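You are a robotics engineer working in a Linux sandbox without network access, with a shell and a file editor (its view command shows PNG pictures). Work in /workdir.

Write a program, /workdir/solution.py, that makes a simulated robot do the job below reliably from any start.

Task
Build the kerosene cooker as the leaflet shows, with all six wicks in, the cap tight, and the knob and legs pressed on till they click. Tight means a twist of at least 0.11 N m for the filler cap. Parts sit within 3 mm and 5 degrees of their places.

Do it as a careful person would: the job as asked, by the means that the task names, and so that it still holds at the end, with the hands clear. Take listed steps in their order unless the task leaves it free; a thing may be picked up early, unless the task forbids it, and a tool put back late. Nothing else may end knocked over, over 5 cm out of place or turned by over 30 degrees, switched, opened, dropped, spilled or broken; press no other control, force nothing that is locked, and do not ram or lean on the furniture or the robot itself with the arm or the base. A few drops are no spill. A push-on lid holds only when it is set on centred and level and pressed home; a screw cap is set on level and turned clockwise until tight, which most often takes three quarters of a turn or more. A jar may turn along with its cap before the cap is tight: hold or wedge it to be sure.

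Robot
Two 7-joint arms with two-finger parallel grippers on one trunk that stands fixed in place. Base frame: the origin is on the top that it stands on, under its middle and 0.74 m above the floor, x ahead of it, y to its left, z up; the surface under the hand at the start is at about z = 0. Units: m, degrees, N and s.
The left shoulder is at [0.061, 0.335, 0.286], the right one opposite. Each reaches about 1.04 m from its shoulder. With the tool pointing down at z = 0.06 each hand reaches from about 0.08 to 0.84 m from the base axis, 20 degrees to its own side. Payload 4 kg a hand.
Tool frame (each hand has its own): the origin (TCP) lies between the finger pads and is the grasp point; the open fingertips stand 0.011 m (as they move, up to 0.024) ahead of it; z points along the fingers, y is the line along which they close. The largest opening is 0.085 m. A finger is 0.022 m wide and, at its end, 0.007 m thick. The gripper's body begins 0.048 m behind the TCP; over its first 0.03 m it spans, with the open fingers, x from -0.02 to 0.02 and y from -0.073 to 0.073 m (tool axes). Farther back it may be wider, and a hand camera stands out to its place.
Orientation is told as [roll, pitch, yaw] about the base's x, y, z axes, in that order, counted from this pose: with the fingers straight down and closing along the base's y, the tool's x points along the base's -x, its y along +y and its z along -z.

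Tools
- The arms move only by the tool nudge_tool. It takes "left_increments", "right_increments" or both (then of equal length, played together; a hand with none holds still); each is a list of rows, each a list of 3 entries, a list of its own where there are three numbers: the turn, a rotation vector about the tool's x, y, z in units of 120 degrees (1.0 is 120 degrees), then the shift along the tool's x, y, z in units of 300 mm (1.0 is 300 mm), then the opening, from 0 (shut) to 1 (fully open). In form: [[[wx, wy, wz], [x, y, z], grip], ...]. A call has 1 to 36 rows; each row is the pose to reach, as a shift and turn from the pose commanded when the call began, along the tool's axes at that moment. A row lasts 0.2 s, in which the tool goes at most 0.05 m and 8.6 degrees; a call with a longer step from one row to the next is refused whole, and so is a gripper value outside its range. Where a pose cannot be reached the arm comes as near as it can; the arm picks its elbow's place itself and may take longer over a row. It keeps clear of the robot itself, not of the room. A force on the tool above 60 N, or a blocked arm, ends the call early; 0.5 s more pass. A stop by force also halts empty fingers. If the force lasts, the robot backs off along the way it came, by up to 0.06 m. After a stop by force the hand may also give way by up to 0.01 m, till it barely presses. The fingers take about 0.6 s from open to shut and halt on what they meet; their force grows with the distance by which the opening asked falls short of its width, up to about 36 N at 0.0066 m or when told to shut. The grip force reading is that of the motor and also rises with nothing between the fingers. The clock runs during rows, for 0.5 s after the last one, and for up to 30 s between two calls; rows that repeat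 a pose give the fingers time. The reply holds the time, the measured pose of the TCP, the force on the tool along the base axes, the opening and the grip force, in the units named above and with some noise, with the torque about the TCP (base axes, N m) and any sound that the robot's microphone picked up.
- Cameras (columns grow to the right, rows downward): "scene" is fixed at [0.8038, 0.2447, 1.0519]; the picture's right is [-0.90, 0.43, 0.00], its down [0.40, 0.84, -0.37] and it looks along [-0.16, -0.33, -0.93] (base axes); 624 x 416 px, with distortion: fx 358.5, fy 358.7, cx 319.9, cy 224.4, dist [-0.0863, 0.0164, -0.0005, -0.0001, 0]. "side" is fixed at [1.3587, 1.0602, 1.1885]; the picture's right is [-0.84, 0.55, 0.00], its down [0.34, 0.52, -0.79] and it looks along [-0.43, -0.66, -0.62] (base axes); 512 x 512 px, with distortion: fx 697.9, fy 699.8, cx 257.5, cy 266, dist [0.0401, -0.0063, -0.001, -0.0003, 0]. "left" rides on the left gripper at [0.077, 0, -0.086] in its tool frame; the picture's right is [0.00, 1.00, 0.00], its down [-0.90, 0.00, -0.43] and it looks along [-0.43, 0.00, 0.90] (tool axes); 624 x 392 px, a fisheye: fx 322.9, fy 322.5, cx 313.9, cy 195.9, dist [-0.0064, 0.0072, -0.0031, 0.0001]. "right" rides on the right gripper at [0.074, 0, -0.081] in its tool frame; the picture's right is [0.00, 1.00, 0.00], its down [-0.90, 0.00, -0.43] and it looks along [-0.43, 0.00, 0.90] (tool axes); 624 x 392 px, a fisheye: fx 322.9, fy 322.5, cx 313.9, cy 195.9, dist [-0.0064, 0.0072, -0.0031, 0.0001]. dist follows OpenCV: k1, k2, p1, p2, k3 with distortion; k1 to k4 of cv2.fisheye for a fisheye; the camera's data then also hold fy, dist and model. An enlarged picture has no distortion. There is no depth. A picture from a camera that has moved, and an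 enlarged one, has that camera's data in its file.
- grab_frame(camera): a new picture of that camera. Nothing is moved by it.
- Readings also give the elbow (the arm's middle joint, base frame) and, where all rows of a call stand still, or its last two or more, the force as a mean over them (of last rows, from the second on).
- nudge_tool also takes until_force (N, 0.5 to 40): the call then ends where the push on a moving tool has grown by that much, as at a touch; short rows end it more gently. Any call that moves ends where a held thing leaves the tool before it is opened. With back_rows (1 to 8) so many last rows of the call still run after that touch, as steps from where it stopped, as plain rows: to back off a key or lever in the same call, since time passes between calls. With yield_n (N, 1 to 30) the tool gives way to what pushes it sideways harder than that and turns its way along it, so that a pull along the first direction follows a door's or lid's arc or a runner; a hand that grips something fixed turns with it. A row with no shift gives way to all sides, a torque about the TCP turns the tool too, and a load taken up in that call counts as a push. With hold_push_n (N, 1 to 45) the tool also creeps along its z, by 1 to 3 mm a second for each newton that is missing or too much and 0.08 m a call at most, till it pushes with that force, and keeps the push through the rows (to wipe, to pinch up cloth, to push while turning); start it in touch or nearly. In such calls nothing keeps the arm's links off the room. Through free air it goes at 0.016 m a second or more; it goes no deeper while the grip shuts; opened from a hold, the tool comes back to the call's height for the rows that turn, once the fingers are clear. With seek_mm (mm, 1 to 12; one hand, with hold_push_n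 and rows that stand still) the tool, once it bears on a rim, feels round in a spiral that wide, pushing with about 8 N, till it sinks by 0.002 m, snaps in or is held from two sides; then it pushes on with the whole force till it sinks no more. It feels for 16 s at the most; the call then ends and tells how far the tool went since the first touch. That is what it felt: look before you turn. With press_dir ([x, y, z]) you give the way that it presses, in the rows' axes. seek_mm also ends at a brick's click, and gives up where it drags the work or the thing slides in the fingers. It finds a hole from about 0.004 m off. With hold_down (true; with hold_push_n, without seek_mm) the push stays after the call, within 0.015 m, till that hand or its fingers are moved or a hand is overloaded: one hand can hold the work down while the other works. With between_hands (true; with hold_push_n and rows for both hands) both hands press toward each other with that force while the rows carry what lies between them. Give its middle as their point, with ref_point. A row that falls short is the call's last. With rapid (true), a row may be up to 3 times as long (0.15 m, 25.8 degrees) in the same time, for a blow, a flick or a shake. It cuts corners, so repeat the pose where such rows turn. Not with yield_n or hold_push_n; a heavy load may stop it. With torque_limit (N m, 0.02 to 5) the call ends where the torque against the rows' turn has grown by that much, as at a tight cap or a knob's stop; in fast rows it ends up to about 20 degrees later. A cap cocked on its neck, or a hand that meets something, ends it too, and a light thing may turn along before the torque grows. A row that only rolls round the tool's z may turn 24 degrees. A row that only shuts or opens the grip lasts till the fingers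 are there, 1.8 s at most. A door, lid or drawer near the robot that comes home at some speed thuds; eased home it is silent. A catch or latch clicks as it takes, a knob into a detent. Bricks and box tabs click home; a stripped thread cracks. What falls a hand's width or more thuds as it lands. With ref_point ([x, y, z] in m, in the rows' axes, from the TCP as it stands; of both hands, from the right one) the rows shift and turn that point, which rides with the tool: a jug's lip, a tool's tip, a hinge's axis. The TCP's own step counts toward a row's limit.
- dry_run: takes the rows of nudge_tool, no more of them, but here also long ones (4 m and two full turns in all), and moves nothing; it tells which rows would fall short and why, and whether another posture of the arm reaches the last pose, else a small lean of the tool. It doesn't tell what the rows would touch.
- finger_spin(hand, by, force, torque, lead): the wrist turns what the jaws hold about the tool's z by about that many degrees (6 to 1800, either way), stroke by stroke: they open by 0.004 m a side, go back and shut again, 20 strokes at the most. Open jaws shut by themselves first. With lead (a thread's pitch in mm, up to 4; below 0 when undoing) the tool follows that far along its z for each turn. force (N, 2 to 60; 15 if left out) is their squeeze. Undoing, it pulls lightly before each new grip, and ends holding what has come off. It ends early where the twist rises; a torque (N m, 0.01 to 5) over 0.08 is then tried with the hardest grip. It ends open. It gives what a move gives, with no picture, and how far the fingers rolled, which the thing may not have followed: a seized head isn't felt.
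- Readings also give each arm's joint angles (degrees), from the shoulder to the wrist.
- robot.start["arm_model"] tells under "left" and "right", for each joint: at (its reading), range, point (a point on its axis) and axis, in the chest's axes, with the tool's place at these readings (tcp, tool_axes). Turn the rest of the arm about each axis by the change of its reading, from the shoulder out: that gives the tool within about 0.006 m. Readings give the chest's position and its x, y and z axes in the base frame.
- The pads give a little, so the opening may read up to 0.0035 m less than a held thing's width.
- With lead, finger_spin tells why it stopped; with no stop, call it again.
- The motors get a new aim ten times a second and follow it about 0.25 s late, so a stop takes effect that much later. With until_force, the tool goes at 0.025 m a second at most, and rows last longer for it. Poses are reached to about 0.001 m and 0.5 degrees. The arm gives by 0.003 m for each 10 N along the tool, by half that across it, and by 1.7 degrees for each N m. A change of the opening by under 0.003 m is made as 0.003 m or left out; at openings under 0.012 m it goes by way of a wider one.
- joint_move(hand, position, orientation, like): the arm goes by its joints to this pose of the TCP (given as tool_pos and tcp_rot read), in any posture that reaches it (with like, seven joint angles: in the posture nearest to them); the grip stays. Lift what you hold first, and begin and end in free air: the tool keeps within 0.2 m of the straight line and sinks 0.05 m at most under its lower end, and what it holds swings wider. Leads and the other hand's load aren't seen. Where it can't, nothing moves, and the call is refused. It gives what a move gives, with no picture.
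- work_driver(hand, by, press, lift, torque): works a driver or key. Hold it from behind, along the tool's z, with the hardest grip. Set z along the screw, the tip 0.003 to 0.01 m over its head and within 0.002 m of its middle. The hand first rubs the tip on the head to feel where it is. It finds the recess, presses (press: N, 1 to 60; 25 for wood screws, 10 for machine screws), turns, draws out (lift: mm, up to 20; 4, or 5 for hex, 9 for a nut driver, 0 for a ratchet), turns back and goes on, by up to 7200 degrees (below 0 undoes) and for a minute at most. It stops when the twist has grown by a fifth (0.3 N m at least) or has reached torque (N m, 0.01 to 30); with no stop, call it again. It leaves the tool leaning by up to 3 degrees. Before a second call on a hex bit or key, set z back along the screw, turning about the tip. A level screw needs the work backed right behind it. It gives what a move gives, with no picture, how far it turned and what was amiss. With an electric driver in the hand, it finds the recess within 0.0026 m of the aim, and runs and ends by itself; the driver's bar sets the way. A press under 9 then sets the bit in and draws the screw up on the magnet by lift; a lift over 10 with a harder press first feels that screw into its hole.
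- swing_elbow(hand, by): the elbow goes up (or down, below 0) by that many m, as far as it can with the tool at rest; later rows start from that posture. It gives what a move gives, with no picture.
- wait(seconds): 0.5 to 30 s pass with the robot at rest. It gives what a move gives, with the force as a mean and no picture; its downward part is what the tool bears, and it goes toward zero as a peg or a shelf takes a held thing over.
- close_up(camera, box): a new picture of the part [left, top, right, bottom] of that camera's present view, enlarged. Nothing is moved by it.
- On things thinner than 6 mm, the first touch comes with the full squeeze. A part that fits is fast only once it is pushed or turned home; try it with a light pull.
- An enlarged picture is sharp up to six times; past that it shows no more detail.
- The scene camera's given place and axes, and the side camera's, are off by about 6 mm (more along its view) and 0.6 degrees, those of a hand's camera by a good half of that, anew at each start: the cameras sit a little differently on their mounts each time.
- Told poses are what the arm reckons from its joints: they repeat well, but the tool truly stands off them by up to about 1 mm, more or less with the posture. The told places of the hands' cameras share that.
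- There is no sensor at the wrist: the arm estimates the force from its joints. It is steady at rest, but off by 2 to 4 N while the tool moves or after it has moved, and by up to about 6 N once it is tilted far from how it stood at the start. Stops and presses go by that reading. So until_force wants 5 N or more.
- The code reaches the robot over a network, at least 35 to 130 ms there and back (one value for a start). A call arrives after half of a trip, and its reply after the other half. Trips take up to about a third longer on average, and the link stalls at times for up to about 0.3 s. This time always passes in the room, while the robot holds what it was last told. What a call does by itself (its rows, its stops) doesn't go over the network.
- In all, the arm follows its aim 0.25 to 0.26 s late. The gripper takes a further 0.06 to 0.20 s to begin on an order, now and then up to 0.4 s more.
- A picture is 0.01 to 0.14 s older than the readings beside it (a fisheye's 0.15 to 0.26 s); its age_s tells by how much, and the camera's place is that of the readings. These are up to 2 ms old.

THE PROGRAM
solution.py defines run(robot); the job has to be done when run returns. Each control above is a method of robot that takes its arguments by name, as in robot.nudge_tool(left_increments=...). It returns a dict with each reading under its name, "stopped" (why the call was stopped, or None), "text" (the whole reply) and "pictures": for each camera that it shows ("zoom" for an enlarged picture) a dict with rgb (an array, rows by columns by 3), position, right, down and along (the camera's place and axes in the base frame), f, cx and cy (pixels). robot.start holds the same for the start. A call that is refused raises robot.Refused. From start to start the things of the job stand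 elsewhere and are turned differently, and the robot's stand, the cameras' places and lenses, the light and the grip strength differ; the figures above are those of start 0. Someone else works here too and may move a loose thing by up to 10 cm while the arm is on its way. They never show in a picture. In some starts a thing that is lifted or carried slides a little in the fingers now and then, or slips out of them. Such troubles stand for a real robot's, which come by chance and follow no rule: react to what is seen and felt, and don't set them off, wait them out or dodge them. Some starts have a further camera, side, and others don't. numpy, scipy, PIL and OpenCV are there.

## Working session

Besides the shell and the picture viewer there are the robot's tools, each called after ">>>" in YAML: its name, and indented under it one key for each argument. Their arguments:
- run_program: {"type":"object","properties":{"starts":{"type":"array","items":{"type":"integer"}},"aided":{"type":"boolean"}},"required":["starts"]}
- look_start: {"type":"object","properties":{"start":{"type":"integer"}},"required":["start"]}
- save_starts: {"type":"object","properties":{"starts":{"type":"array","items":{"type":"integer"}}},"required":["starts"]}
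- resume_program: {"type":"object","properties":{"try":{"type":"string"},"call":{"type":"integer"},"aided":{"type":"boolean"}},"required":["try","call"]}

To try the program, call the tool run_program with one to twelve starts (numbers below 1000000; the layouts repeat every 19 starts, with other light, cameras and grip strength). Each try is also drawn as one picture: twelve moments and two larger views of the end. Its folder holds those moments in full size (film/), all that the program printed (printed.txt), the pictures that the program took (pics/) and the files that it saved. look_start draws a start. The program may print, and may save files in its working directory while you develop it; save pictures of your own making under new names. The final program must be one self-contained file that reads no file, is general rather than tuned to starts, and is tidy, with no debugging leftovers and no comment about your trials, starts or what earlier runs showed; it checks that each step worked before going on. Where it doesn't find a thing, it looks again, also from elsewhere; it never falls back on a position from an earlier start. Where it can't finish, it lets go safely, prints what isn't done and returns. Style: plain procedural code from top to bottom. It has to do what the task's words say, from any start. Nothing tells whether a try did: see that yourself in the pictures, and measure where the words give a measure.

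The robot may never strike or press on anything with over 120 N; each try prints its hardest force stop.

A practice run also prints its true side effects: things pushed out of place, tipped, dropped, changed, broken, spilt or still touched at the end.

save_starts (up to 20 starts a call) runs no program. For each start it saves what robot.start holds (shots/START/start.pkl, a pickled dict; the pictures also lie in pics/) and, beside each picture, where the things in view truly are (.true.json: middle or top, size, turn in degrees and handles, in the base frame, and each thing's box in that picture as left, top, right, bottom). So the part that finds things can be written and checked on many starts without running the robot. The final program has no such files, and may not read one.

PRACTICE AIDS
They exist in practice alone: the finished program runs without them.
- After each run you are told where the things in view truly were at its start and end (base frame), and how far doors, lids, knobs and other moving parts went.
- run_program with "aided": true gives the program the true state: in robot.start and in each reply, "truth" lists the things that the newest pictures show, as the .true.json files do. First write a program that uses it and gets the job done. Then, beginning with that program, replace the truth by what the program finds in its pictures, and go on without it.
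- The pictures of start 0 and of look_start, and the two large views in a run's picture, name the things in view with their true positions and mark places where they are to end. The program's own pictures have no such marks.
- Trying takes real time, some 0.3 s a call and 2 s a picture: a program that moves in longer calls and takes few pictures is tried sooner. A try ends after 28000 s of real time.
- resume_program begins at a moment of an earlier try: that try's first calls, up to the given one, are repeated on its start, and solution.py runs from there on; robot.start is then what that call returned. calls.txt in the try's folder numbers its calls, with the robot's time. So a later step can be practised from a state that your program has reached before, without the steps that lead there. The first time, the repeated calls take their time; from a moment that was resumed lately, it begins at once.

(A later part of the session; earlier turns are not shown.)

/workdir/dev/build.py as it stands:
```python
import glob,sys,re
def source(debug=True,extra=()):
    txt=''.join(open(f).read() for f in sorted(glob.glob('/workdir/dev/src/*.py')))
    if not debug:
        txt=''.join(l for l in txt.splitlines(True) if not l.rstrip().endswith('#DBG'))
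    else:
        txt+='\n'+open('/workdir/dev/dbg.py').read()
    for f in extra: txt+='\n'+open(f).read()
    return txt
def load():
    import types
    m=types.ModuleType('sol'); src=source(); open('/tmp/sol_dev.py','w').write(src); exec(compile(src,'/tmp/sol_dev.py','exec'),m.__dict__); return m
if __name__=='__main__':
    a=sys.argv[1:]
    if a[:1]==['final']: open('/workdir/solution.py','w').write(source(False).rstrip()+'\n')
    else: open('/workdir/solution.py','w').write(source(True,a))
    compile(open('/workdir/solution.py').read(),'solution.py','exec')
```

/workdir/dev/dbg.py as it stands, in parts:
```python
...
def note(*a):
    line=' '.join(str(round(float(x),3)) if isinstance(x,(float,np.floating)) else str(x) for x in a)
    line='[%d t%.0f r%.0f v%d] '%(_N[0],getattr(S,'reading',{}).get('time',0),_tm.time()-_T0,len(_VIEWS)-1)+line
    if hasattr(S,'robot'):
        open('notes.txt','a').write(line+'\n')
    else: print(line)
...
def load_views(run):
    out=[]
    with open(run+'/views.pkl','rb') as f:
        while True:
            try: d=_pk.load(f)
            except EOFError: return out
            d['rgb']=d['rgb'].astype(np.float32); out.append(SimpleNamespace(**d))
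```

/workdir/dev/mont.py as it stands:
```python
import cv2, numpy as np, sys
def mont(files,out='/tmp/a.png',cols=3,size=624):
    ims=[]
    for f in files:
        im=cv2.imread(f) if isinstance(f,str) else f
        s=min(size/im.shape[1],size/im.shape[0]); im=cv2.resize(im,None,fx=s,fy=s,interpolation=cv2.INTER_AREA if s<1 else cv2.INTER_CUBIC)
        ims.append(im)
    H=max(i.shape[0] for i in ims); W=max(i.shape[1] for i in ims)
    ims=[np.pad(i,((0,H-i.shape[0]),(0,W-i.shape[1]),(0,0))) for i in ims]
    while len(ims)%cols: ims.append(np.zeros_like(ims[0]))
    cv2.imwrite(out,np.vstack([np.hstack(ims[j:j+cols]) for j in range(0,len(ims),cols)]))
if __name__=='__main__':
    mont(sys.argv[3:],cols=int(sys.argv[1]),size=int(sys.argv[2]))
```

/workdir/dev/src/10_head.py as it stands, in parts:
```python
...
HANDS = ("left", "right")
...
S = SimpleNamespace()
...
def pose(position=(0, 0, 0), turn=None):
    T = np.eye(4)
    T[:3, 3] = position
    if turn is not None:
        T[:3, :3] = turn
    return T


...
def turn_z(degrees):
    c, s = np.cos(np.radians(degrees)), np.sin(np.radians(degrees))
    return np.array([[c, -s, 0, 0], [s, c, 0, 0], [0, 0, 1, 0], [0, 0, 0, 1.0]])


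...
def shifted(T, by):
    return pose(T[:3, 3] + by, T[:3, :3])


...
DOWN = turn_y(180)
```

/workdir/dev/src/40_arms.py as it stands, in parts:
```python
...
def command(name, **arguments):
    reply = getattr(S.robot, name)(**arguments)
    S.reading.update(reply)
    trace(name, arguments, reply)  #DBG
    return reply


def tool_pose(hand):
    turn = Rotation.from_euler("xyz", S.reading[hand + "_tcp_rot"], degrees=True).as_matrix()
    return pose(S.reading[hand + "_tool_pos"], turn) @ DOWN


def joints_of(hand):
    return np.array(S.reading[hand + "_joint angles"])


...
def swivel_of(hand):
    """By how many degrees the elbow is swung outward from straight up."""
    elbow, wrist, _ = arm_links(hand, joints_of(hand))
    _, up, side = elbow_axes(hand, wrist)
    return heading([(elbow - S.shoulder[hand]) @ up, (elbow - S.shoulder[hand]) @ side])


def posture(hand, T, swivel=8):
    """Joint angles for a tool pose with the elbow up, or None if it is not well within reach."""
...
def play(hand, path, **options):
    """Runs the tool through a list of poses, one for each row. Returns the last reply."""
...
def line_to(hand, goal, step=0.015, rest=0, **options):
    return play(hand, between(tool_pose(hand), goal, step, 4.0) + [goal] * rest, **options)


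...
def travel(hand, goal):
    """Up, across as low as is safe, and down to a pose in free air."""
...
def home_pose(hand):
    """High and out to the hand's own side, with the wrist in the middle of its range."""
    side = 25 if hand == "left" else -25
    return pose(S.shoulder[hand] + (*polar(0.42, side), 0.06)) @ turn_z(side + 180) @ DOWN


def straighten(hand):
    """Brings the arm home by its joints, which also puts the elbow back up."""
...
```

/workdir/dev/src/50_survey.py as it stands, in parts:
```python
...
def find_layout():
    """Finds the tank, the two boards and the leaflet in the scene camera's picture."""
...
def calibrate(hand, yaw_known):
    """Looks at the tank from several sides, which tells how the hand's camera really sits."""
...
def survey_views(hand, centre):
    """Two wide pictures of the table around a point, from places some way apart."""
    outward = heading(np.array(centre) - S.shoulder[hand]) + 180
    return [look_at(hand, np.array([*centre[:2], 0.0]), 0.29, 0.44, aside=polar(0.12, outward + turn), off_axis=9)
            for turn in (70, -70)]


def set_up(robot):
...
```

```bash
cd /workdir/dev && cat src/40_arms.py src/50_survey.py
```

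```text
# ---------------------------------------------------------------- the arms and the room they need

UPPER_ARM, FOREARM, WRIST_TO_TOOL = 0.4208, 0.3143, 0.3095
JOINT_SIGNS = {"left": np.array([-1, 1, 1, 1, 1, 1, 1]), "right": np.array([1, 1, -1, 1, -1, 1, -1])}
JOINT_LIMITS = np.array([165, 115, 165, 141, 160, 111, 158])
OPEN = 0.085


def command(name, **arguments):
    reply = getattr(S.robot, name)(**arguments)
    S.reading.update(reply)
    trace(name, arguments, reply)  #DBG
    return reply


def tool_pose(hand):
    turn = Rotation.from_euler("xyz", S.reading[hand + "_tcp_rot"], degrees=True).as_matrix()
    return pose(S.reading[hand + "_tool_pos"], turn) @ DOWN


def joints_of(hand):
    return np.array(S.reading[hand + "_joint angles"])


def width_of(hand):
    return S.reading[hand + "_gripper_width"]


def arm_links(hand, joints):
    """The elbow's and the wrist's place and the tool's pose at these joint angles."""
    a = joints * JOINT_SIGNS[hand]
    elbow = pose(S.shoulder[hand]) @ turn_z(a[0]) @ turn_y(a[1]) @ pose(UP * UPPER_ARM)
    wrist = elbow @ turn_z(a[2]) @ turn_y(a[3]) @ pose(UP * FOREARM)
    tool = wrist @ turn_z(a[4]) @ turn_y(a[5]) @ turn_z(a[6] + 180) @ pose(UP * WRIST_TO_TOOL)
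    return elbow[:3, 3], wrist[:3, 3], tool


def elbow_axes(hand, wrist):
    out = unit(wrist - S.shoulder[hand])
    up = unit(UP - out * out[2])
    return out, up, np.cross(up, out) * (1 if hand == "left" else -1)


def swivel_of(hand):
    """By how many degrees the elbow is swung outward from straight up."""
    elbow, wrist, _ = arm_links(hand, joints_of(hand))
    _, up, side = elbow_axes(hand, wrist)
    return heading([(elbow - S.shoulder[hand]) @ up, (elbow - S.shoulder[hand]) @ side])


def posture(hand, T, swivel=8):
    """Joint angles for a tool pose with the elbow up, or None if it is not well within reach."""
    wrist = apply(T, (0, 0, -WRIST_TO_TOOL))
    span = np.linalg.norm(wrist - S.shoulder[hand])
    if not 0.2 < span < 0.716:
        return None
    out, up, side = elbow_axes(hand, wrist)
    along = (UPPER_ARM ** 2 - FOREARM ** 2 + span ** 2) / (2 * span)
    rise, swing = polar(np.sqrt(max(UPPER_ARM ** 2 - along ** 2, 0)), swivel)
    upper = unit(out * along + up * rise + side * swing)
    forward = 1 if upper[:2] @ out[:2] > 0 else -1
    a1, a2 = heading(upper * forward), forward * angle_between(upper, UP)
    A = (turn_z(a1) @ turn_y(a2))[:3, :3]
    lower = A.T @ (wrist - S.shoulder[hand] - upper * UPPER_ARM)
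    a3, a4 = heading(lower), angle_between(lower, UP)
    M = (A @ (turn_z(a3) @ turn_y(a4))[:3, :3]).T @ (T @ turn_z(180))[:3, :3]
    joints = np.array([a1, a2, a3, a4, heading(M[:, 2]), angle_between(M[:, 2], UP), heading([-M[2, 0], M[2, 1]])])
    return joints * JOINT_SIGNS[hand] if (np.abs(joints) < JOINT_LIMITS).all() and joints[5] > 12 else None


def strain(joints):
    """Grows from 0 as a posture nears a joint's limit or the arm's full stretch."""
    return (np.sum(np.clip((np.abs(joints) - JOINT_LIMITS) / 30 + 1, 0, 1) ** 2)
            + np.clip((45 - joints[3]) / 20, 0, 1) ** 2 + np.clip((35 - joints[5]) / 20, 0, 1) ** 2)


def surface_points(kind):
    """Points all over a thing, in its own frame, to keep the hands off."""
    if kind == "leaflet":
        k, y = np.meshgrid(np.linspace(0, 1, 21), np.linspace(-0.225, 0.225, 31))
        return np.c_[0.008 - 0.16 * k.ravel(), y.ravel(), 0.258 * k.ravel()]
    if kind == "board":
        return np.vstack([np.linspace(line[:3], line[3:], 60) for line in SHAPES[kind].lines])
    points = []
    for inner, outer, z0, z1, x, y in SHAPES[kind].solids:
        levels = [(outer, z) for z in np.linspace(z0, z1, int((z1 - z0) / 0.012) + 2)]
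        for r, z in levels + [(r, z1) for r in np.arange(inner, outer - 0.002, 0.008)]:
            points += [(x + dx, y + dy, z) for dx, dy, _ in around(r, z, int(2 * np.pi * r / 0.006) + 4)]
    return np.array(points)


SURFACES = {kind: surface_points(kind) for kind in SHAPES}


def obstacles(without=()):
    posts = [(x + dx, y + dy, z) for x, y, top in ((0, 0, 0.7), (*S.shoulder["left"][:2], 0.2),
                                                    (*S.shoulder["right"][:2], 0.2))
             for z in np.arange(0, top, 0.025) for dx, dy, _ in around(0.06, z, 14)]
    carried = [held.name for held in S.held.values()]
    return np.vstack([posts] + [apply(T, SURFACES[kind]) for name, (kind, T) in S.things.items()
                                if name not in without and name not in carried])


def floor_under(points, margin=0.0):
    """The height of the board or the table under each point."""
    height = np.zeros(np.shape(points)[:-1])
    for kind, T in S.things.values():
        if kind == "board":
            local = np.abs(apply(inverse(T), points)[..., :2])
            height = np.where((local < np.array([0.15, 0.14]) + margin).all(axis=-1), BOARD_TOP, height)
    return height


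def box_clearance(T, boxes, cloud):
    """How far boxes, given in the frame T, stay off the points and the floor; 0.04 m at most."""
    local = apply(inverse(T), cloud)
    low, high = boxes[:, 0], boxes[:, 1]
    local = local[((local > low.min(axis=0) - 0.04) & (local < high.max(axis=0) + 0.04)).all(axis=1)]
    gap = 0.04
    if len(local):
        outside = np.maximum(low[:, None] - local, local - high[:, None])
        gap = (np.linalg.norm(np.maximum(outside, 0), axis=2) + np.minimum(outside.max(axis=2), 0)).min()
    corners = apply(T, np.stack([np.where(pick, high, low) for pick in np.ndindex(2, 2, 2)]))
    return min(gap, 0.04), (corners[..., 2] - floor_under(corners)).min()


def hand_clearance(T, width, cloud):
    return box_clearance(T, hand_boxes(width), cloud)


def arm_clearance(hand, joints, cloud):
    elbow, wrist, _ = arm_links(hand, joints)
    cloud = cloud[(cloud[:, 2] > min(wrist[2], elbow[2], 0.28) - 0.1)
                  & (np.linalg.norm(cloud[:, :2] - S.shoulder[hand][:2], axis=1) > 0.07)]
    links = np.vstack([np.linspace(S.shoulder[hand], elbow, 10), np.linspace(elbow, wrist, 8)])
    return np.linalg.norm(cloud[:, None] - links, axis=2).min(initial=1) - 0.05


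def load_clearance(kind, T, cloud):
    form = SHAPES[kind]
    return box_clearance(T, np.array([[(-form.radius, -form.radius, 0), (form.radius, form.radius, form.height)]]),
                         cloud)


# ---------------------------------------------------------------- moving

def play(hand, path, **options):
    """Runs the tool through a list of poses, one for each row. Returns the last reply."""
    while True:
        start = inverse(tool_pose(hand))
        rows = []
        for T in path[:36]:
            step = start @ T
            if rows and turn_between(step, np.eye(4)) > 170:
                break
            rows.append([(np.degrees(rotvec_of(step)) / 120).tolist(), (step[:3, 3] / 0.3).tolist(),
                         S.opening[hand] / OPEN])
        reply = command("nudge_tool", **{hand + "_increments": rows}, **options)
        rest = path[len(rows):]
        if reply["stopped"] or not rest:
            return reply
        path = between(tool_pose(hand), rest[0], 0.04) + rest[1:]


def between(A, B, step, turn=7.0):
    """Poses on the straight way from A to B, at most step m and turn degrees apart."""
    count = int(max(np.linalg.norm(B[:3, 3] - A[:3, 3]) / step, turn_between(A, B) / turn)) + 1
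    rotvec = rotvec_of(inverse(A) @ B)
    return [shifted(A @ turn_by(rotvec * k / count), (B[:3, 3] - A[:3, 3]) * k / count) for k in range(1, count + 1)]


def line_to(hand, goal, step=0.015, rest=0, **options):
    return play(hand, between(tool_pose(hand), goal, step, 4.0) + [goal] * rest, **options)


def settle(hand, goal):
    """Takes out the last fraction of a millimetre by which the tool misses a pose."""
    for _ in range(3):
        T = tool_pose(hand)
        if np.linalg.norm(T[:3, 3] - goal[:3, 3]) < 0.3 * MM and turn_between(T, goal) < 0.3:
            break
        line_to(hand, goal, 0.005, rest=1)


def set_opening(hand, width):
    S.opening[hand] = float(np.clip(width, 0, OPEN))
    return play(hand, [tool_pose(hand)] * 3 if width > 0 else [tool_pose(hand)] * 5)


def within_reach(hand, T):
    arm = apply(T, (0, 0, -WRIST_TO_TOOL)) - S.shoulder[hand]
    span = np.linalg.norm(arm)
    return shifted(T, unit(arm) * (np.clip(span, 0.265, 0.72) - span))


def crossing(hand, start, goal, height):
    """The level part of a journey; the tool turns the way its joints allow."""
    first, last = joints_of(hand), posture(hand, goal, np.clip(swivel_of(hand), -20, 30))
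    last = posture(hand, goal) if last is None else last
    if last is None:
        raise Trouble("out of reach")
    errors = [rotvec_of(inverse(arm_links(hand, q)[2]) @ T) for q, T in ((first, start), (last, goal))]
    count = int(max(np.linalg.norm(goal[:2, 3] - start[:2, 3]) / 0.03, np.abs(last - first).max() / 12)) + 1
    path = []
    for k in np.linspace(0, 1, count + 1):
        T = arm_links(hand, first + k * (last - first))[2] @ turn_by(errors[0] + k * (errors[1] - errors[0]))
        T[:3, 3] = (*(start[:2, 3] + k * (goal[:2, 3] - start[:2, 3])), height)
        path.append(within_reach(hand, T))
    return path


def paced(corners, step):
    """Rows along a chain of poses, which start and end gently."""
    fine = [corners[0]]
    for T in corners[1:]:
        fine += between(fine[-1], T, step / 6, 7.6 / 6)
    effort = np.cumsum([0] + [max(np.linalg.norm(A[:3, 3] - B[:3, 3]) / step, turn_between(A, B) / 7.6)
                              for A, B in zip(fine, fine[1:])])
    rows, k = [], 0
    while k < len(fine) - 1:
        stride = min(1, 0.4 + 0.6 * effort[k], 0.3 + 0.4 * (effort[-1] - effort[k]))
        k = max(k + 1, np.searchsorted(effort, effort[k] + stride, side="right") - 1)
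        rows.append(fine[k])
    return rows


def travel(hand, goal):
    """Up, across as low as is safe, and down to a pose in free air."""
    start, cloud, held = tool_pose(hand), obstacles(), S.held.get(hand)
    width = max(width_of(hand), S.opening[hand])

    def room(T):
        gaps = hand_clearance(T, width, cloud)
        return min(*gaps, *load_clearance(held.kind, T @ held.pose, cloud)) if held else min(gaps)

    for height in max(start[2, 3], goal[2, 3]) + np.arange(0, 0.3, 0.02):
        across = crossing(hand, start, goal, height)
        if all(room(T) > 0.018 for T in across):
            break
    else:
        raise Trouble("no free way")
    reply = play(hand, paced([start] + across + [goal], 0.03 if held else 0.044) + [goal])
    if reply["stopped"] and not held:
        raise Trouble(reply["stopped"])
    if not reply["stopped"] and (np.linalg.norm(tool_pose(hand)[:3, 3] - goal[:3, 3]) > 0.004
                                 or turn_between(tool_pose(hand), goal) > 2):
        line_to(hand, goal, rest=1)
    return reply


def home_pose(hand):
    """High and out to the hand's own side, with the wrist in the middle of its range."""
    side = 25 if hand == "left" else -25
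    return pose(S.shoulder[hand] + (*polar(0.42, side), 0.06)) @ turn_z(side + 180) @ DOWN


def straighten(hand):
    """Brings the arm home by its joints, which also puts the elbow back up."""
    T = tool_pose(hand)
    if T[2, 3] < 0.33:
        line_to(hand, within_reach(hand, shifted(T, UP * (0.34 - T[2, 3]))), 0.03)
    goal = home_pose(hand)
    angles = Rotation.from_matrix((goal @ DOWN)[:3, :3]).as_euler("xyz", degrees=True)
    command("joint_move", hand=hand, position=goal[:3, 3].tolist(), orientation=angles.tolist(),
            like=posture(hand, goal).tolist())


def make_way(hand):
    """Gets a hand ready for work and the other one out of its way."""
    other = HANDS[hand == "left"]
    if np.linalg.norm(tool_pose(other)[:3, 3] - home_pose(other)[:3, 3]) > 0.02:
        T = tool_pose(other)
        keep_turn = pose(home_pose(other)[:3, 3], T[:3, :3])
        joints = posture(other, keep_turn)
        travel(other, keep_turn if joints is not None and strain(joints) < 0.3 else home_pose(other))
    if not -25 < swivel_of(hand) < 40:
        straighten(hand)


# ---------------------------------------------------------------- taking pictures and finding the work

def photograph(camera, point, radius):
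    """An enlarged picture of the ball with this radius around a point."""
    lens = S.robot.start["pictures"][camera]
    eye = S.mount[camera] if camera == "scene" else tool_pose(camera) @ S.mount[camera]
    local = apply(inverse(eye @ S.mount_error[camera]), point)
    off_axis = np.radians(angle_between(local, UP))
    bend = np.tan if camera == "scene" else float
    size = np.array(lens["rgb"].shape[1::-1])
    centre = np.clip(unit(local[:2]) * lens["f"] * bend(off_axis) + (lens["cx"], lens["cy"]), 20, size - 20)
    half = np.minimum(max(lens["f"] * bend(np.arctan(radius / np.linalg.norm(local))), 40),
                      np.minimum(centre, size - centre))
    box = np.round([*(centre - half), *(centre + half)]).astype(int).tolist()
    picture = command("close_up", camera=camera, box=box)["pictures"]["zoom"]
    if camera == "scene":
        view = make_view(camera, picture)
    else:
        view = make_view(camera, picture, picture_tool(camera, picture), width_of(camera))
    keep_view(view)  #DBG
    return view


def picture_tool(hand, picture):
    return camera_pose(picture) @ inverse(S.mount[hand])


def look_pose(hand, point, distance, aside=(0, 0), off_axis=12, yaws=range(0, 360, 15)):
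    """A tool pose whose camera looks at a point from about above it, moved aside by (x, y)."""
    cloud, now, choices = obstacles(), joints_of(hand), []
    sight = unit(np.array([*-np.array(aside), -distance])) * distance
    for lean in (0, 15, 30, -15, 45):
        for yaw in yaws:
            T = turn_z(yaw) @ turn_y(lean) @ DOWN
            ray = apply(T @ turn_y(-off_axis), UP * distance)
            T = shifted(T, point - ray - apply(T, S.mount[hand][:3, 3]))
            joints = posture(hand, T)
            if joints is not None:
                cost = angle_between(ray, sight) / 8 + 2 * strain(joints) + np.abs(joints - now).max() / 90
                choices.append((cost, T, joints))
    for _, T, joints in sorted(choices, key=lambda choice: choice[0]):
        if min(*hand_clearance(T, OPEN, cloud), arm_clearance(hand, joints, cloud)) > 0.02:
            return T
    raise Trouble("no place to look from")


def look_at(hand, point, radius, distance, **where):
    travel(hand, look_pose(hand, point, distance, **where))
    return photograph(hand, point, radius)


def find_layout():
    """Finds the tank, the two boards and the leaflet in the scene camera's picture."""
    view = photograph("scene", (0.45, 0, 0), 0.7)
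    score, tank = best_matches("tank", [view], [np.eye(4)], grid((0.5, 0), 0.36, 0.006), 0.006)[0]
    spots = grid(tank[:2, 3], 0.42, 0.008)
    away = np.linalg.norm(spots - tank[:2, 3], axis=1)
    pairs = []
    for first in best_matches("board", [view], [turn_z(a) for a in range(0, 180, 4)],
                              spots[(away > 0.24) & (away < 0.4)], 0.008, 3, 0.1):
        across = heading(first[1][:3, 3] - tank[:3, 3]) + 90
        pair = [best_matches("board", [view], [turn_z(across + a) for a in range(-24, 25, 2)],
                             grid(near, reach, 0.005), 0.005)[0]
                for near, reach in ((first[1][:2, 3], 0.03), (2 * tank[:2, 3] - first[1][:2, 3], 0.14))]
        pairs.append((pair[0][0] + pair[1][0], sorted((T for _, T in pair), key=lambda T: -T[1, 3])))
    board_score, boards = max(pairs, key=lambda pair: pair[0])
    ahead = unit(np.cross(boards[0][:3, 3] - boards[1][:3, 3], UP))
    leaflet = best_matches("leaflet", [view], [turn_z(heading(ahead) + a) for a in range(-24, 25, 2)],
                           grid(tank[:3, 3] - 0.21 * ahead, 0.16, 0.008), 0.008)[0]
    note("layout", score, board_score, leaflet[0])  #DBG
    if score < 0.15 or board_score < 0.5:
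        raise Trouble("the tank and the boards are not in sight")
    S.things = {"tank": ("tank", tank), "left board": ("board", boards[0]), "right board": ("board", boards[1]),
                "leaflet": ("leaflet", leaflet[1])}


def measure_tank(view, near, reach, yaw_known):
    """The tank's pose as one picture has it, with no trust in the camera's mounting."""
    yaws = np.arange(-6, 7, 3) if yaw_known else np.arange(0, 60, 4)
    rough = best_matches("tank", [view], [pose(turn=near[:3, :3]) @ turn_z(a) for a in yaws],
                         grid(near[:2, 3], reach, 0.003), 0.003)[0][1]
    fits = [fit("tank", rough @ turn_z(a), [view], (5, 5, 6, 1, 1, 4), coarse=1.6 * MM)
            for a in ([0] if yaw_known else range(0, 360, 60))]
    note("tank", [round(q, 2) for _, q in fits], fmt(max(fits, key=lambda found: found[1])[0]))  #DBG
    return max(fits, key=lambda found: found[1])


def calibrate(hand, yaw_known):
    """Looks at the tank from several sides, which tells how the hand's camera really sits."""
    make_way(hand)
    seen, tank = [], S.things["tank"][1]
    outward = heading(tank[:3, 3] - S.shoulder[hand]) + 180
    side = 1 if joints_of(hand)[6] * JOINT_SIGNS[hand][6] < 0 else -1
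    for turn, distance, off_axis in ((105, 0.27, 14), (35, 0.2, 24), (-35, 0.26, 8), (-105, 0.21, 22)):
        view = look_at(hand, apply(tank, UP * 0.06), 0.115 if seen else 0.14, distance, off_axis=off_axis,
                       yaws=[outward + side * turn + a for a in (-10, 0, 10)])
        T, share = measure_tank(view, tank, 0.018 if seen else 0.11, yaw_known or bool(seen))
        if share > 0.5:
            seen.append((view.told, inverse(eye_pose(view)) @ T))
            tank = pose((*T[:2, 3], 0)) @ turn_z(heading(T[:3, 0]))
    if len(seen) < 3:
        raise Trouble("the tank does not show clearly")

    def unpack(x):
        return pose(x[:3] * MM) @ turn_by(np.radians(x[3:6])), tank @ pose(x[6:9] * MM) @ turn_z(x[9])

    def misfit(x):
        error, T = unpack(x)
        rows = [x[:3] / 5, x[3:6] / 0.6, [x[8] / 0.4]]
        for told, in_camera in seen:
            off = pose(-UP * 0.07) @ inverse(T) @ told @ error @ in_camera @ pose(UP * 0.07)
            rows += [off[:3, 3] / (0.25 * MM), np.degrees(rotvec_of(off)) / 0.1]
        return np.concatenate(rows)

    solved = least_squares(misfit, np.zeros(10))
    S.mount_error[hand], tank = unpack(solved.x)
    S.things["tank"] = ("tank", tank)
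    note("calibration", hand, np.round(solved.x, 2), np.round(solved.fun[7:].reshape(-1, 6) * ([.25] * 3 + [.1] * 3), 2).tolist(), fmt(tank))  #DBG


def survey_views(hand, centre):
    """Two wide pictures of the table around a point, from places some way apart."""
    outward = heading(np.array(centre) - S.shoulder[hand]) + 180
    return [look_at(hand, np.array([*centre[:2], 0.0]), 0.29, 0.44, aside=polar(0.12, outward + turn), off_axis=9)
            for turn in (70, -70)]


def set_up(robot):
    S.robot, S.reading = robot, dict(robot.start)
    S.things, S.held, S.done = {}, {}, []
    S.opening = {hand: OPEN for hand in HANDS}
    S.shoulder = {hand: np.array([*robot.start["arm_model"][hand]["point"][0][:2], 0])
                  + robot.start["chest position"] for hand in HANDS}
    S.mount = {hand: inverse(tool_pose(hand)) @ camera_pose(robot.start["pictures"][hand]) for hand in HANDS}
    S.mount["scene"] = camera_pose(robot.start["pictures"]["scene"])
    S.mount_error = {camera: np.eye(4) for camera in S.mount}
```

View /workdir/start0/pics/000_scene.png

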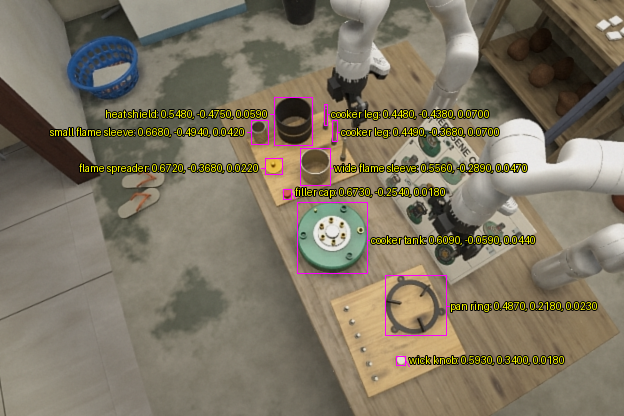

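```bash
cd /workdir/dev && cat > t7.py <<'E'
import build; globals().update(build.load().__dict__)
from mont import mont
ims=[]
for r in ('007_start1','007_start17'):
    V=load_views('/workdir/runs/'+r)
    for i in (5,11,12): ims.append(V[i].rgb[...,::-1].astype(np.uint8))
mont(ims,cols=3)
E
python3 t7.py; cat ../runs/007_start17/trace.txt | cut -c1-220; cat ../runs/007_start17/notes.txt | cut -c1-200
```

```text
1 t0.8 nudge_tool left n1 {} p[465.2 280.9 340.5] rot[-0.2, -0.1, 0.0] F[-0.1, 1.1, -1.0] M[-0.08, 0.01, -0.1] w85.2 g0 j7 150 sw 31 []
2 t9.4 joint_move left n0 {'hand': 'left'} p[440.9 507.5 345.4] rot[0.1, -0.1, -155.3] F[0.3, 0.2, -0.5] M[0.02, 0.03, -0.02] w85.2 g0 j7 -5 sw 8 []
3 t10.1 nudge_tool right n1 {} p[ 436.9 -143.1  340.8] rot[0.1, -0.1, 0.0] F[0.5, -1.2, 0.4] M[0.19, 0.08, 0.04] w85.2 g0 j7 141 sw 17 []
4 t18.2 joint_move right n0 {'hand': 'right'} p[ 440.6 -507.7  345.7] rot[0.0, 0.0, 154.9] F[2.1, -0.5, 1.5] M[-0.02, 0.04, -0.18] w85.2 g0 j7 -6 sw 8 []
6 t23.8 nudge_tool left n18 {} p[470.4   3.7 225.8] rot[-0.1, 15.2, -117.3] F[0.4, 0.6, -1.3] M[0.01, 0.14, 0.02] w85.2 g0 j7 -124 sw 16 []
8 t28.4 nudge_tool left n13 {} p[451.7  34.  145.4] rot[-0.1, 29.8, -167.2] F[1.1, 1.0, -0.9] M[-0.22, 0.16, -0.14] w85.2 g0 j7 -115 sw 14 []
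10 t32.6 nudge_tool left n17 {} p[472.1  76.5 232.3] rot[-0.1, 0.0, 122.2] F[0.8, 0.3, -0.7] M[0.04, 0.14, -0.03] w85.2 g0 j7 -1 sw 35 []
12 t36.5 nudge_tool left n15 {} p[508.6  63.6 165. ] rot[-0.4, 15.2, 52.7] F[0.2, 0.5, -0.3] M[-0.04, -0.02, 0.05] w85.2 g0 j7 68 sw 60 []
14 t40.3 nudge_tool left n15 {} p[501.3 382.  349.9] rot[0.3, -0.2, 74.8] F[1.0, 1.2, -1.4] M[-0.15, 0.04, 0.01] w85.2 g0 j7 78 sw 53 []
16 t43.3 nudge_tool left n12 {} p[407.6 530.5 297.3] rot[-0.2, 30.0, 120.0] F[1.2, 1.2, -1.1] M[-0.24, 0.1, -0.11] w85.2 g0 j7 70 sw 61 []
18 t45.0 nudge_tool left n5 {} p[440.8 507.9 345.6] rot[-0.2, 30.2, 119.9] F[0.3, 0.6, 0.2] M[-0.21, 0.06, -0.04] w85.2 g0 j7 67 sw 59 []
19 t49.8 nudge_tool right n21 {} p[459.8  89.3 226.4] rot[0.1, 15.1, 125.9] F[0.0, 0.4, 1.5] M[0.05, -0.18, 0.19] w85.2 g0 j7 -120 sw 19 []
21 t53.5 nudge_tool right n13 {} p[456.   50.9 145.7] rot[0.0, 30.0, 176.0] F[0.7, -0.1, 4.1] M[0.05, 0.09, -0.05] w85.2 g0 j7 -107 sw 15 []
23 t57.5 nudge_tool right n16 {} p[459.5 -26.1 215. ] rot[0.0, 15.2, -114.3] F[0.6, -1.2, 1.8] M[0.11, -0.09, -0.07] w85.2 g0 j7 0 sw 38 []
25 t61.4 nudge_tool right n15 {} p[510.5  29.1 165.1] rot[-0.2, 15.1, -44.7] F[-0.7, 1.0, 1.5] M[-0.25, -0.2, -0.22] w85.2 g0 j7 72 sw 65 []
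27 t65.6 nudge_tool right n17 {} p[ 489.5 -404.9  297.7] rot[0.3, 30.2, -104.5] F[1.1, 0.0, 3.3] M[-0.27, -0.1, -0.13] w85.2 g0 j7 61 sw 67 []
29 t68.8 nudge_tool right n12 {} p[ 538.3 -236.9  347.3] rot[-0.2, 0.0, -59.9] F[0.7, -1.5, 2.1] M[0.11, -0.13, -0.07] w85.2 g0 j7 76 sw 59 []
[5 t18 r18 v0] layout 0.585 1.412 0.542
[7 t24 r26 v1] tank [0.65, 0.71, 0.66, 0.7, 0.66, 0.75] [495.7 44.6 0.6] tilt 0.3 hd -74 yaw -2.5
[9 t28 r31 v2] tank [0.73] [494.5 42.3 1.0] tilt 0.5 hd -124 yaw -2.4
[11 t33 r36 v3] tank [0.76] [492.7 41.8 0.7] tilt 0.2 hd 144 yaw -2.5
[13 t36 r41 v4] tank [0.75] [492.2 44.7 1.4] tilt 0.4 hd 96 yaw -2.4
[13 t36 r41 v4] calibration left [-3.05 -0.76  1.19 -0.28  0.31 -0.36  1.58 -0.49 -0.26  0.34] [[-0.09, 0.38, -0.45, -0.06, 0.0, -0.07], [-0.17, -0.36, 0.02, 0.05, -0.09, -0.04], [0.01, -0.16, -0.25, 
[20 t50 r60 v7] tank [0.73] [498.6 47.4 6.6] tilt 0.1 hd 171 yaw -2.2
[22 t54 r64 v8] tank [0.68] [494.0 49.3 7.4] tilt 0.1 hd -160 yaw -2.2
[24 t58 r70 v9] tank [0.71] [492.5 47.1 6.9] tilt 0.1 hd -143 yaw -2.3
[26 t61 r75 v10] tank [0.71] [492.9 42.6 7.4] tilt 0.2 hd -170 yaw -2.3
[26 t61 r75 v10] calibration right [ 3.78 -1.37  7.04 -0.05  0.02 -0.3   2.41  2.85  0.    0.34] [[-0.01, 0.06, -0.53, 0.04, -0.14, 0.04], [-0.13, -0.05, 0.5, 0.01, -0.09, 0.02], [0.11, 0.14, -0.24, 0
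[30 t69 r86 v12] end
```

View /tmp/a.png

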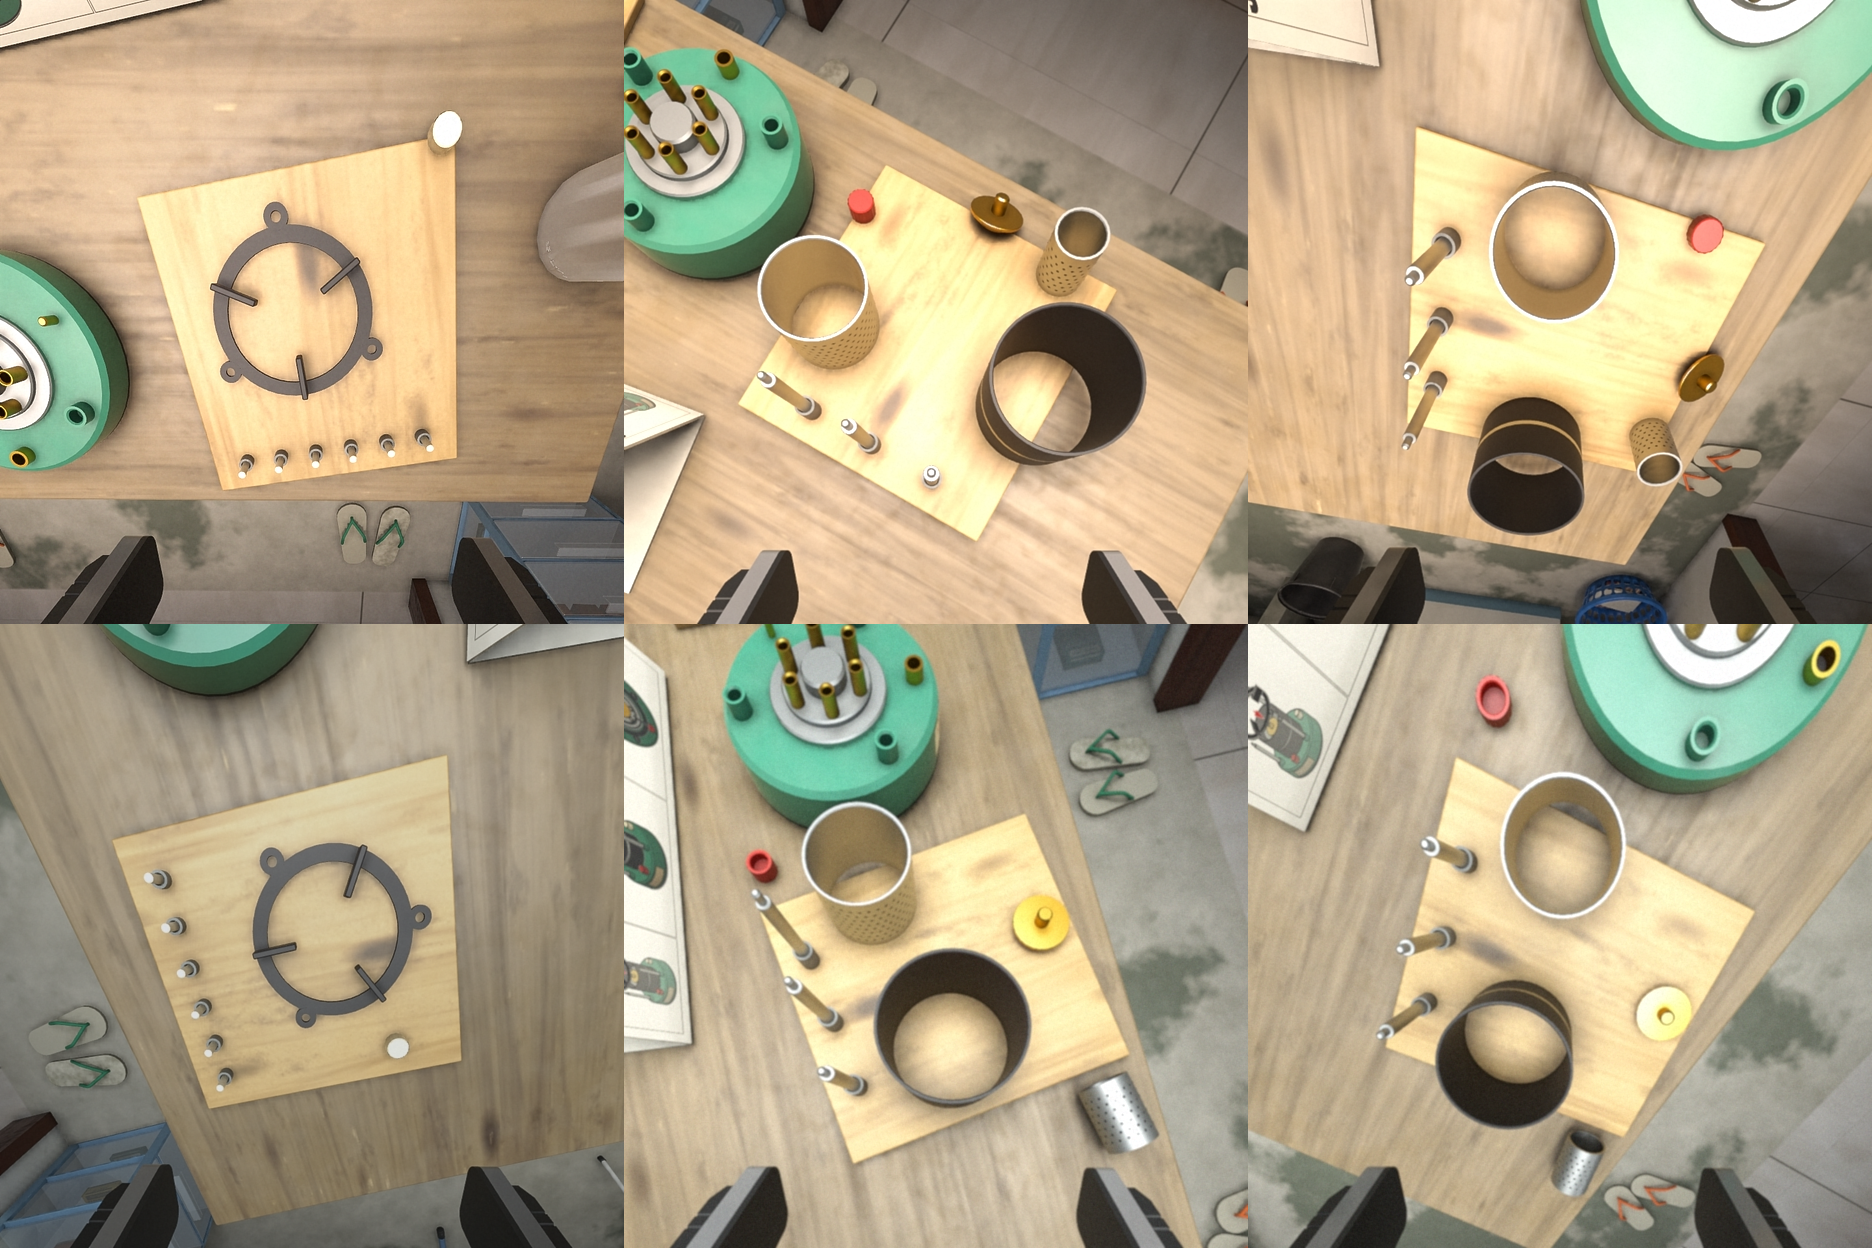

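```bash
cd /workdir && cat > dev/e5.py <<'E'
def run(robot):
    set_up(robot)
    h='left'
    def roll(a,step):
        T=tool_pose(h); n=int(abs(a)/step)+1
        play(h,[T@turn_z(a*k/n) for k in range(1,n+1)])
    line_to(h,pose((0.5,0.15,0.25))@DOWN,0.04)
    roll(120,23); roll(120,23)
    command('swing_elbow',hand=h,by=0.1)
    roll(-120,7); roll(-100,7)
    command('swing_elbow',hand=h,by=0.1)
    roll(100,7); roll(120,7)
    command('swing_elbow',hand=h,by=0.02)
    command('swing_elbow',hand=h,by=0.3)
    line_to(h,shifted(tool_pose(h),(0,0.25,0)),0.04)
    line_to(h,shifted(tool_pose(h),(0,-0.4,0)),0.04)
    command('swing_elbow',hand=h,by=0.3)
    command('swing_elbow',hand=h,by=-0.01)
    print(S.reading['text'])
E
python3 dev/build.py dev/e5.py
```

```text
(no output)
```

>>> run_program:
  starts: [0]
  aided: true

```text
start 0: the program ran to its end; ended at 29 s after 15 calls; force stops 0; side effects: none; picture: runs/008_start0/film.png
truly, at the start (base frame, m): cooker tank middle [0.609, -0.059, 0.044], turned -110.0 degrees; wick middle [0.664, 0.151, 0.029], turned 86.0 degrees; wick middle [0.667, 0.191, 0.029], turned 86.0 degrees; wick middle [0.67, 0.231, 0.029], turned 86.0 degrees; wick middle [0.673, 0.271, 0.029], turned 86.0 degrees; wick middle [0.676, 0.311, 0.029], turned 86.0 degrees; wick middle [0.678, 0.351, 0.029], turned 86.0 degrees; small flame sleeve middle [0.668, -0.494, 0.042], turned 123.0 degrees; wide flame sleeve middle [0.556, -0.289, 0.047], turned 89.0 degrees; heat shield middle [0.548, -0.475, 0.059], turned 78.0 degrees; flame spreader middle [0.672, -0.368, 0.022], turned 89.0 degrees; pan ring middle [0.487, 0.218, 0.023], turned 174.0 degrees; filler cap middle [0.673, -0.254, 0.018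], turned -152.0 degrees; wick knob middle [0.593, 0.34, 0.018], turned -119.0 degrees; cooker leg middle [0.448, -0.438, 0.07], turned 89.0 degrees; cooker leg middle [0.449, -0.368, 0.07], turned 89.0 degrees
truly, at the end (base frame, m): cooker tank middle [0.609, -0.059, 0.044], turned -110.0 degrees; wick middle [0.664, 0.151, 0.029], turned 86.0 degrees; wick middle [0.667, 0.191, 0.029], turned 86.0 degrees; wick middle [0.67, 0.231, 0.029], turned 86.0 degrees; wick middle [0.673, 0.271, 0.029], turned 86.0 degrees; wick middle [0.676, 0.311, 0.029], turned 86.0 degrees; wick middle [0.678, 0.351, 0.029], turned 86.0 degrees; small flame sleeve middle [0.668, -0.494, 0.042], turned 123.0 degrees; wide flame sleeve middle [0.556, -0.289, 0.047], turned 89.0 degrees; heat shield middle [0.548, -0.475, 0.059], turned 78.0 degrees; flame spreader middle [0.672, -0.368, 0.022], turned 89.0 degrees; pan ring middle [0.487, 0.218, 0.023], turned 174.0 degrees; filler cap middle [0.673, -0.254, 0.018], turned -152.0 degrees; wick knob middle [0.593, 0.34, 0.018], turned -119.0 degrees; cooker leg middle [0.448, -0.438, 0.07], turned 89.0 degrees; cooker leg middle [0.449, -0.368, 0.07], turned 89.0 degrees
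time: 28.9
left_tool_pos: [0.4933, -0.0686, 0.2475]
left_tcp_rot: [0.8, -0.5, -75.3]
left_wrist_force: [1.1, -2.1, 3.3]
left_wrist_torque: [0.36, 0.35, 0.05]
left_gripper_width: 0.0853
left_finger_force: 0.0
left_joint angles: [20.2, 74.4, -113.4, 56.9, 89.9, 117.4, 175.1]
left_elbow: [0.4439, 0.2039, 0.4047]
right_tool_pos: [0.4738, -0.2661, 0.3077]
right_tcp_rot: [0.1, 0.1, -0.1]
right_wrist_force: [0.1, -0.1, -0.2]
right_wrist_torque: [0.02, 0.02, 0.0]
right_gripper_width: 0.0853
right_finger_force: 0.0
right_joint angles: [-35.8, 32.8, -74.5, 86.4, 31.5, 84.8, 140.7]
right_elbow: [0.2349, -0.4691, 0.643]
chest position: [0.0001, 0.0001, 0.2856]
chest axes: [[1.0, 0.0, 0.0], [0.0, 1.0, 0.0], [0.0, 0.0, 1.0]]
```

```bash
cd /workdir && cut -c1-330 $(ls -d runs/* | tail -1)/trace.txt
```

```text
1 t1.2 nudge_tool left n3 {} p[500.4 149.8 249.7] rot[0.0, 0.1, 0.1] F[-0.8, -1.6, 2.0] M[0.26, 0.02, 0.09] w85.3 g0 j7 146 sw 15 []
2 t3.5 nudge_tool left n6 {} p[497.7 149.9 249. ] rot[0.2, -0.1, -75.6] F[-0.1, -1.8, 3.9] M[0.41, 0.13, 0.02] w85.3 g0 j7 175 sw 103 ['left hand out of reach, approached as far as the arm can: row 4 (row 4: joint 6, 7 at its end (1 is at the shoulder); short by 0.002 m and 4.0 degrees)']
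3 t4.2 nudge_tool left n6 {} p[496.3 149.  249. ] rot[0.2, 0.0, -76.1] F[0.8, -1.8, 4.3] M[0.36, 0.27, 0.01] w85.3 g0 j7 176 sw 103 ['left hand out of reach, approached as far as the arm can: row 1 (row 1: joint 6, 7 at its end (1 is at the shoulder); short by 0.001 m and 20.0 degrees)']
4 t5.1 swing_elbow left n0 {'hand': 'left', 'by': 0.1} p[496.3 149.1 249. ] rot[0.2, 0.0, -76.0] F[0.8, -1.7, 4.3] M[0.35, 0.27, 0.01] w85.3 g0 j7 176 sw 103 ['left hand out of reach, approached as far as the arm can: row 1']
5 t9.3 nudge_tool left n18 {} p[496.8 148.8 248.7] rot[-0.1, -0.2, 44.3] F[0.0, -1.8, 1.5] M[0.35, 0.06, 0.01] w85.3 g0 j7 71 sw 61 []
6 t12.8 nudge_tool left n15 {} p[497.  148.9 249.5] rot[-0.1, 0.2, 144.2] F[-0.4, -1.3, 2.4] M[0.29, 0.09, -0.02] w85.3 g0 j7 -14 sw 37 []
7 t14.7 swing_elbow left n0 {'hand': 'left', 'by': 0.1} p[496.9 149.4 249.1] rot[-0.1, 0.3, 144.0] F[0.6, -1.8, 1.4] M[0.43, 0.21, -0.02] w85.3 g0 j7 2 sw 15 ['left hand out of reach, approached as far as the arm can: row 1']
8 t18.3 nudge_tool left n15 {} p[496.6 149.  248.6] rot[-0.4, -0.1, 44.0] F[1.2, -1.9, 0.8] M[0.37, 0.3, -0.03] w85.3 g0 j7 90 sw 31 []
9 t22.5 nudge_tool left n18 {} p[496.7 149.3 248.2] rot[0.1, -0.3, -75.9] F[-0.8, -2.5, 1.4] M[0.48, 0.09, 0.11] w85.3 g0 j7 176 sw 103 []
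10 t23.4 swing_elbow left n0 {'hand': 'left', 'by': 0.02} p[496.9 149.  249.2] rot[0.2, 0.0, -75.9] F[-1.4, -2.4, 1.3] M[0.45, -0.04, 0.03] w85.3 g0 j7 175 sw 103 []
11 t24.2 swing_elbow left n0 {'hand': 'left', 'by': 0.3} p[496.9 149.  249.2] rot[0.2, 0.0, -75.9] F[-1.4, -2.3, 1.2] M[0.44, -0.02, 0.02] w85.3 g0 j7 175 sw 103 ['left hand out of reach, approached as far as the arm can: row 1']
12 t25.0 nudge_tool left n7 {} p[495.  160.9 247.7] rot[0.7, -0.4, -75.7] F[-0.3, -2.8, 1.7] M[0.47, -0.06, -0.02] w85.3 g0 j7 175 sw 103 ['left hand out of reach, approached as far as the arm can: row 1 (row 1: joint 6, 7 at its end (1 is at the shoulder); short by 0.024 m and 0.0 degrees)']
13 t27.2 nudge_tool left n11 {} p[493.2 -68.9 247.4] rot[0.8, -0.5, -75.3] F[1.0, -2.1, 3.2] M[0.35, 0.32, 0.06] w85.3 g0 j7 175 sw 105 ['left hand out of reach, approached as far as the arm can: row 7 (row 7: joint 6, 7 at its end (1 is at the shoulder); short by 0.025 m and 0.0 degrees)']
14 t28.0 swing_elbow left n0 {'hand': 'left', 'by': 0.3} p[493.3 -68.6 247.5] rot[0.8, -0.5, -75.3] F[1.0, -2.2, 3.3] M[0.36, 0.32, 0.05] w85.3 g0 j7 175 sw 105 ['left hand out of reach, approached as far as the arm can: row 1']
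15 t28.9 swing_elbow left n0 {'hand': 'left', 'by': -0.01} p[493.3 -68.6 247.5] rot[0.8, -0.5, -75.3] F[1.1, -2.1, 3.3] M[0.36, 0.35, 0.05] w85.3 g0 j7 175 sw 105 []
```

```bash
cd /workdir && python3 - <<'E'
import re
p='dev/src/40_arms.py'
s=open(p).read()
s=s.replace("def posture(hand, T, swivel=8):","def posture(hand, T, swivel=15):")
s=s.replace('''    """Up, across as low as is safe, and down to a pose in free air."""
    start,''','''    """Up, across as low as is safe, and down to a pose in free air."""
    if swivel_of(hand) > 36 and joints_of(hand)[6] < 130:
        command("swing_elbow", hand=hand, by=0.2)
    start,''')
i=s.index('def make_way(hand):')
s=s[:i]+'''def go_home(hand):
    if np.linalg.norm(tool_pose(hand)[:3, 3] - home_pose(hand)[:3, 3]) > 0.02:
        travel(hand, home_pose(hand))


def make_way(hand):
    """Gets a hand ready for work and the other one out of its way."""
    go_home(HANDS[hand == "left"])
    if not -25 < swivel_of(hand) < 75:
        straighten(hand)

'''
open(p,'w').write(s)
E
cat > dev/e4.py <<'E'
def run(robot):
    set_up(robot)
    for hand in HANDS: go_home(hand)
    find_layout()
    for hand in HANDS:
        calibrate(hand, hand=='right')
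        survey_views(hand, S.things[hand+' board'][1][:3,3])
    note('end')
E
python3 dev/build.py dev/e4.py
```

```text
(no output)
```

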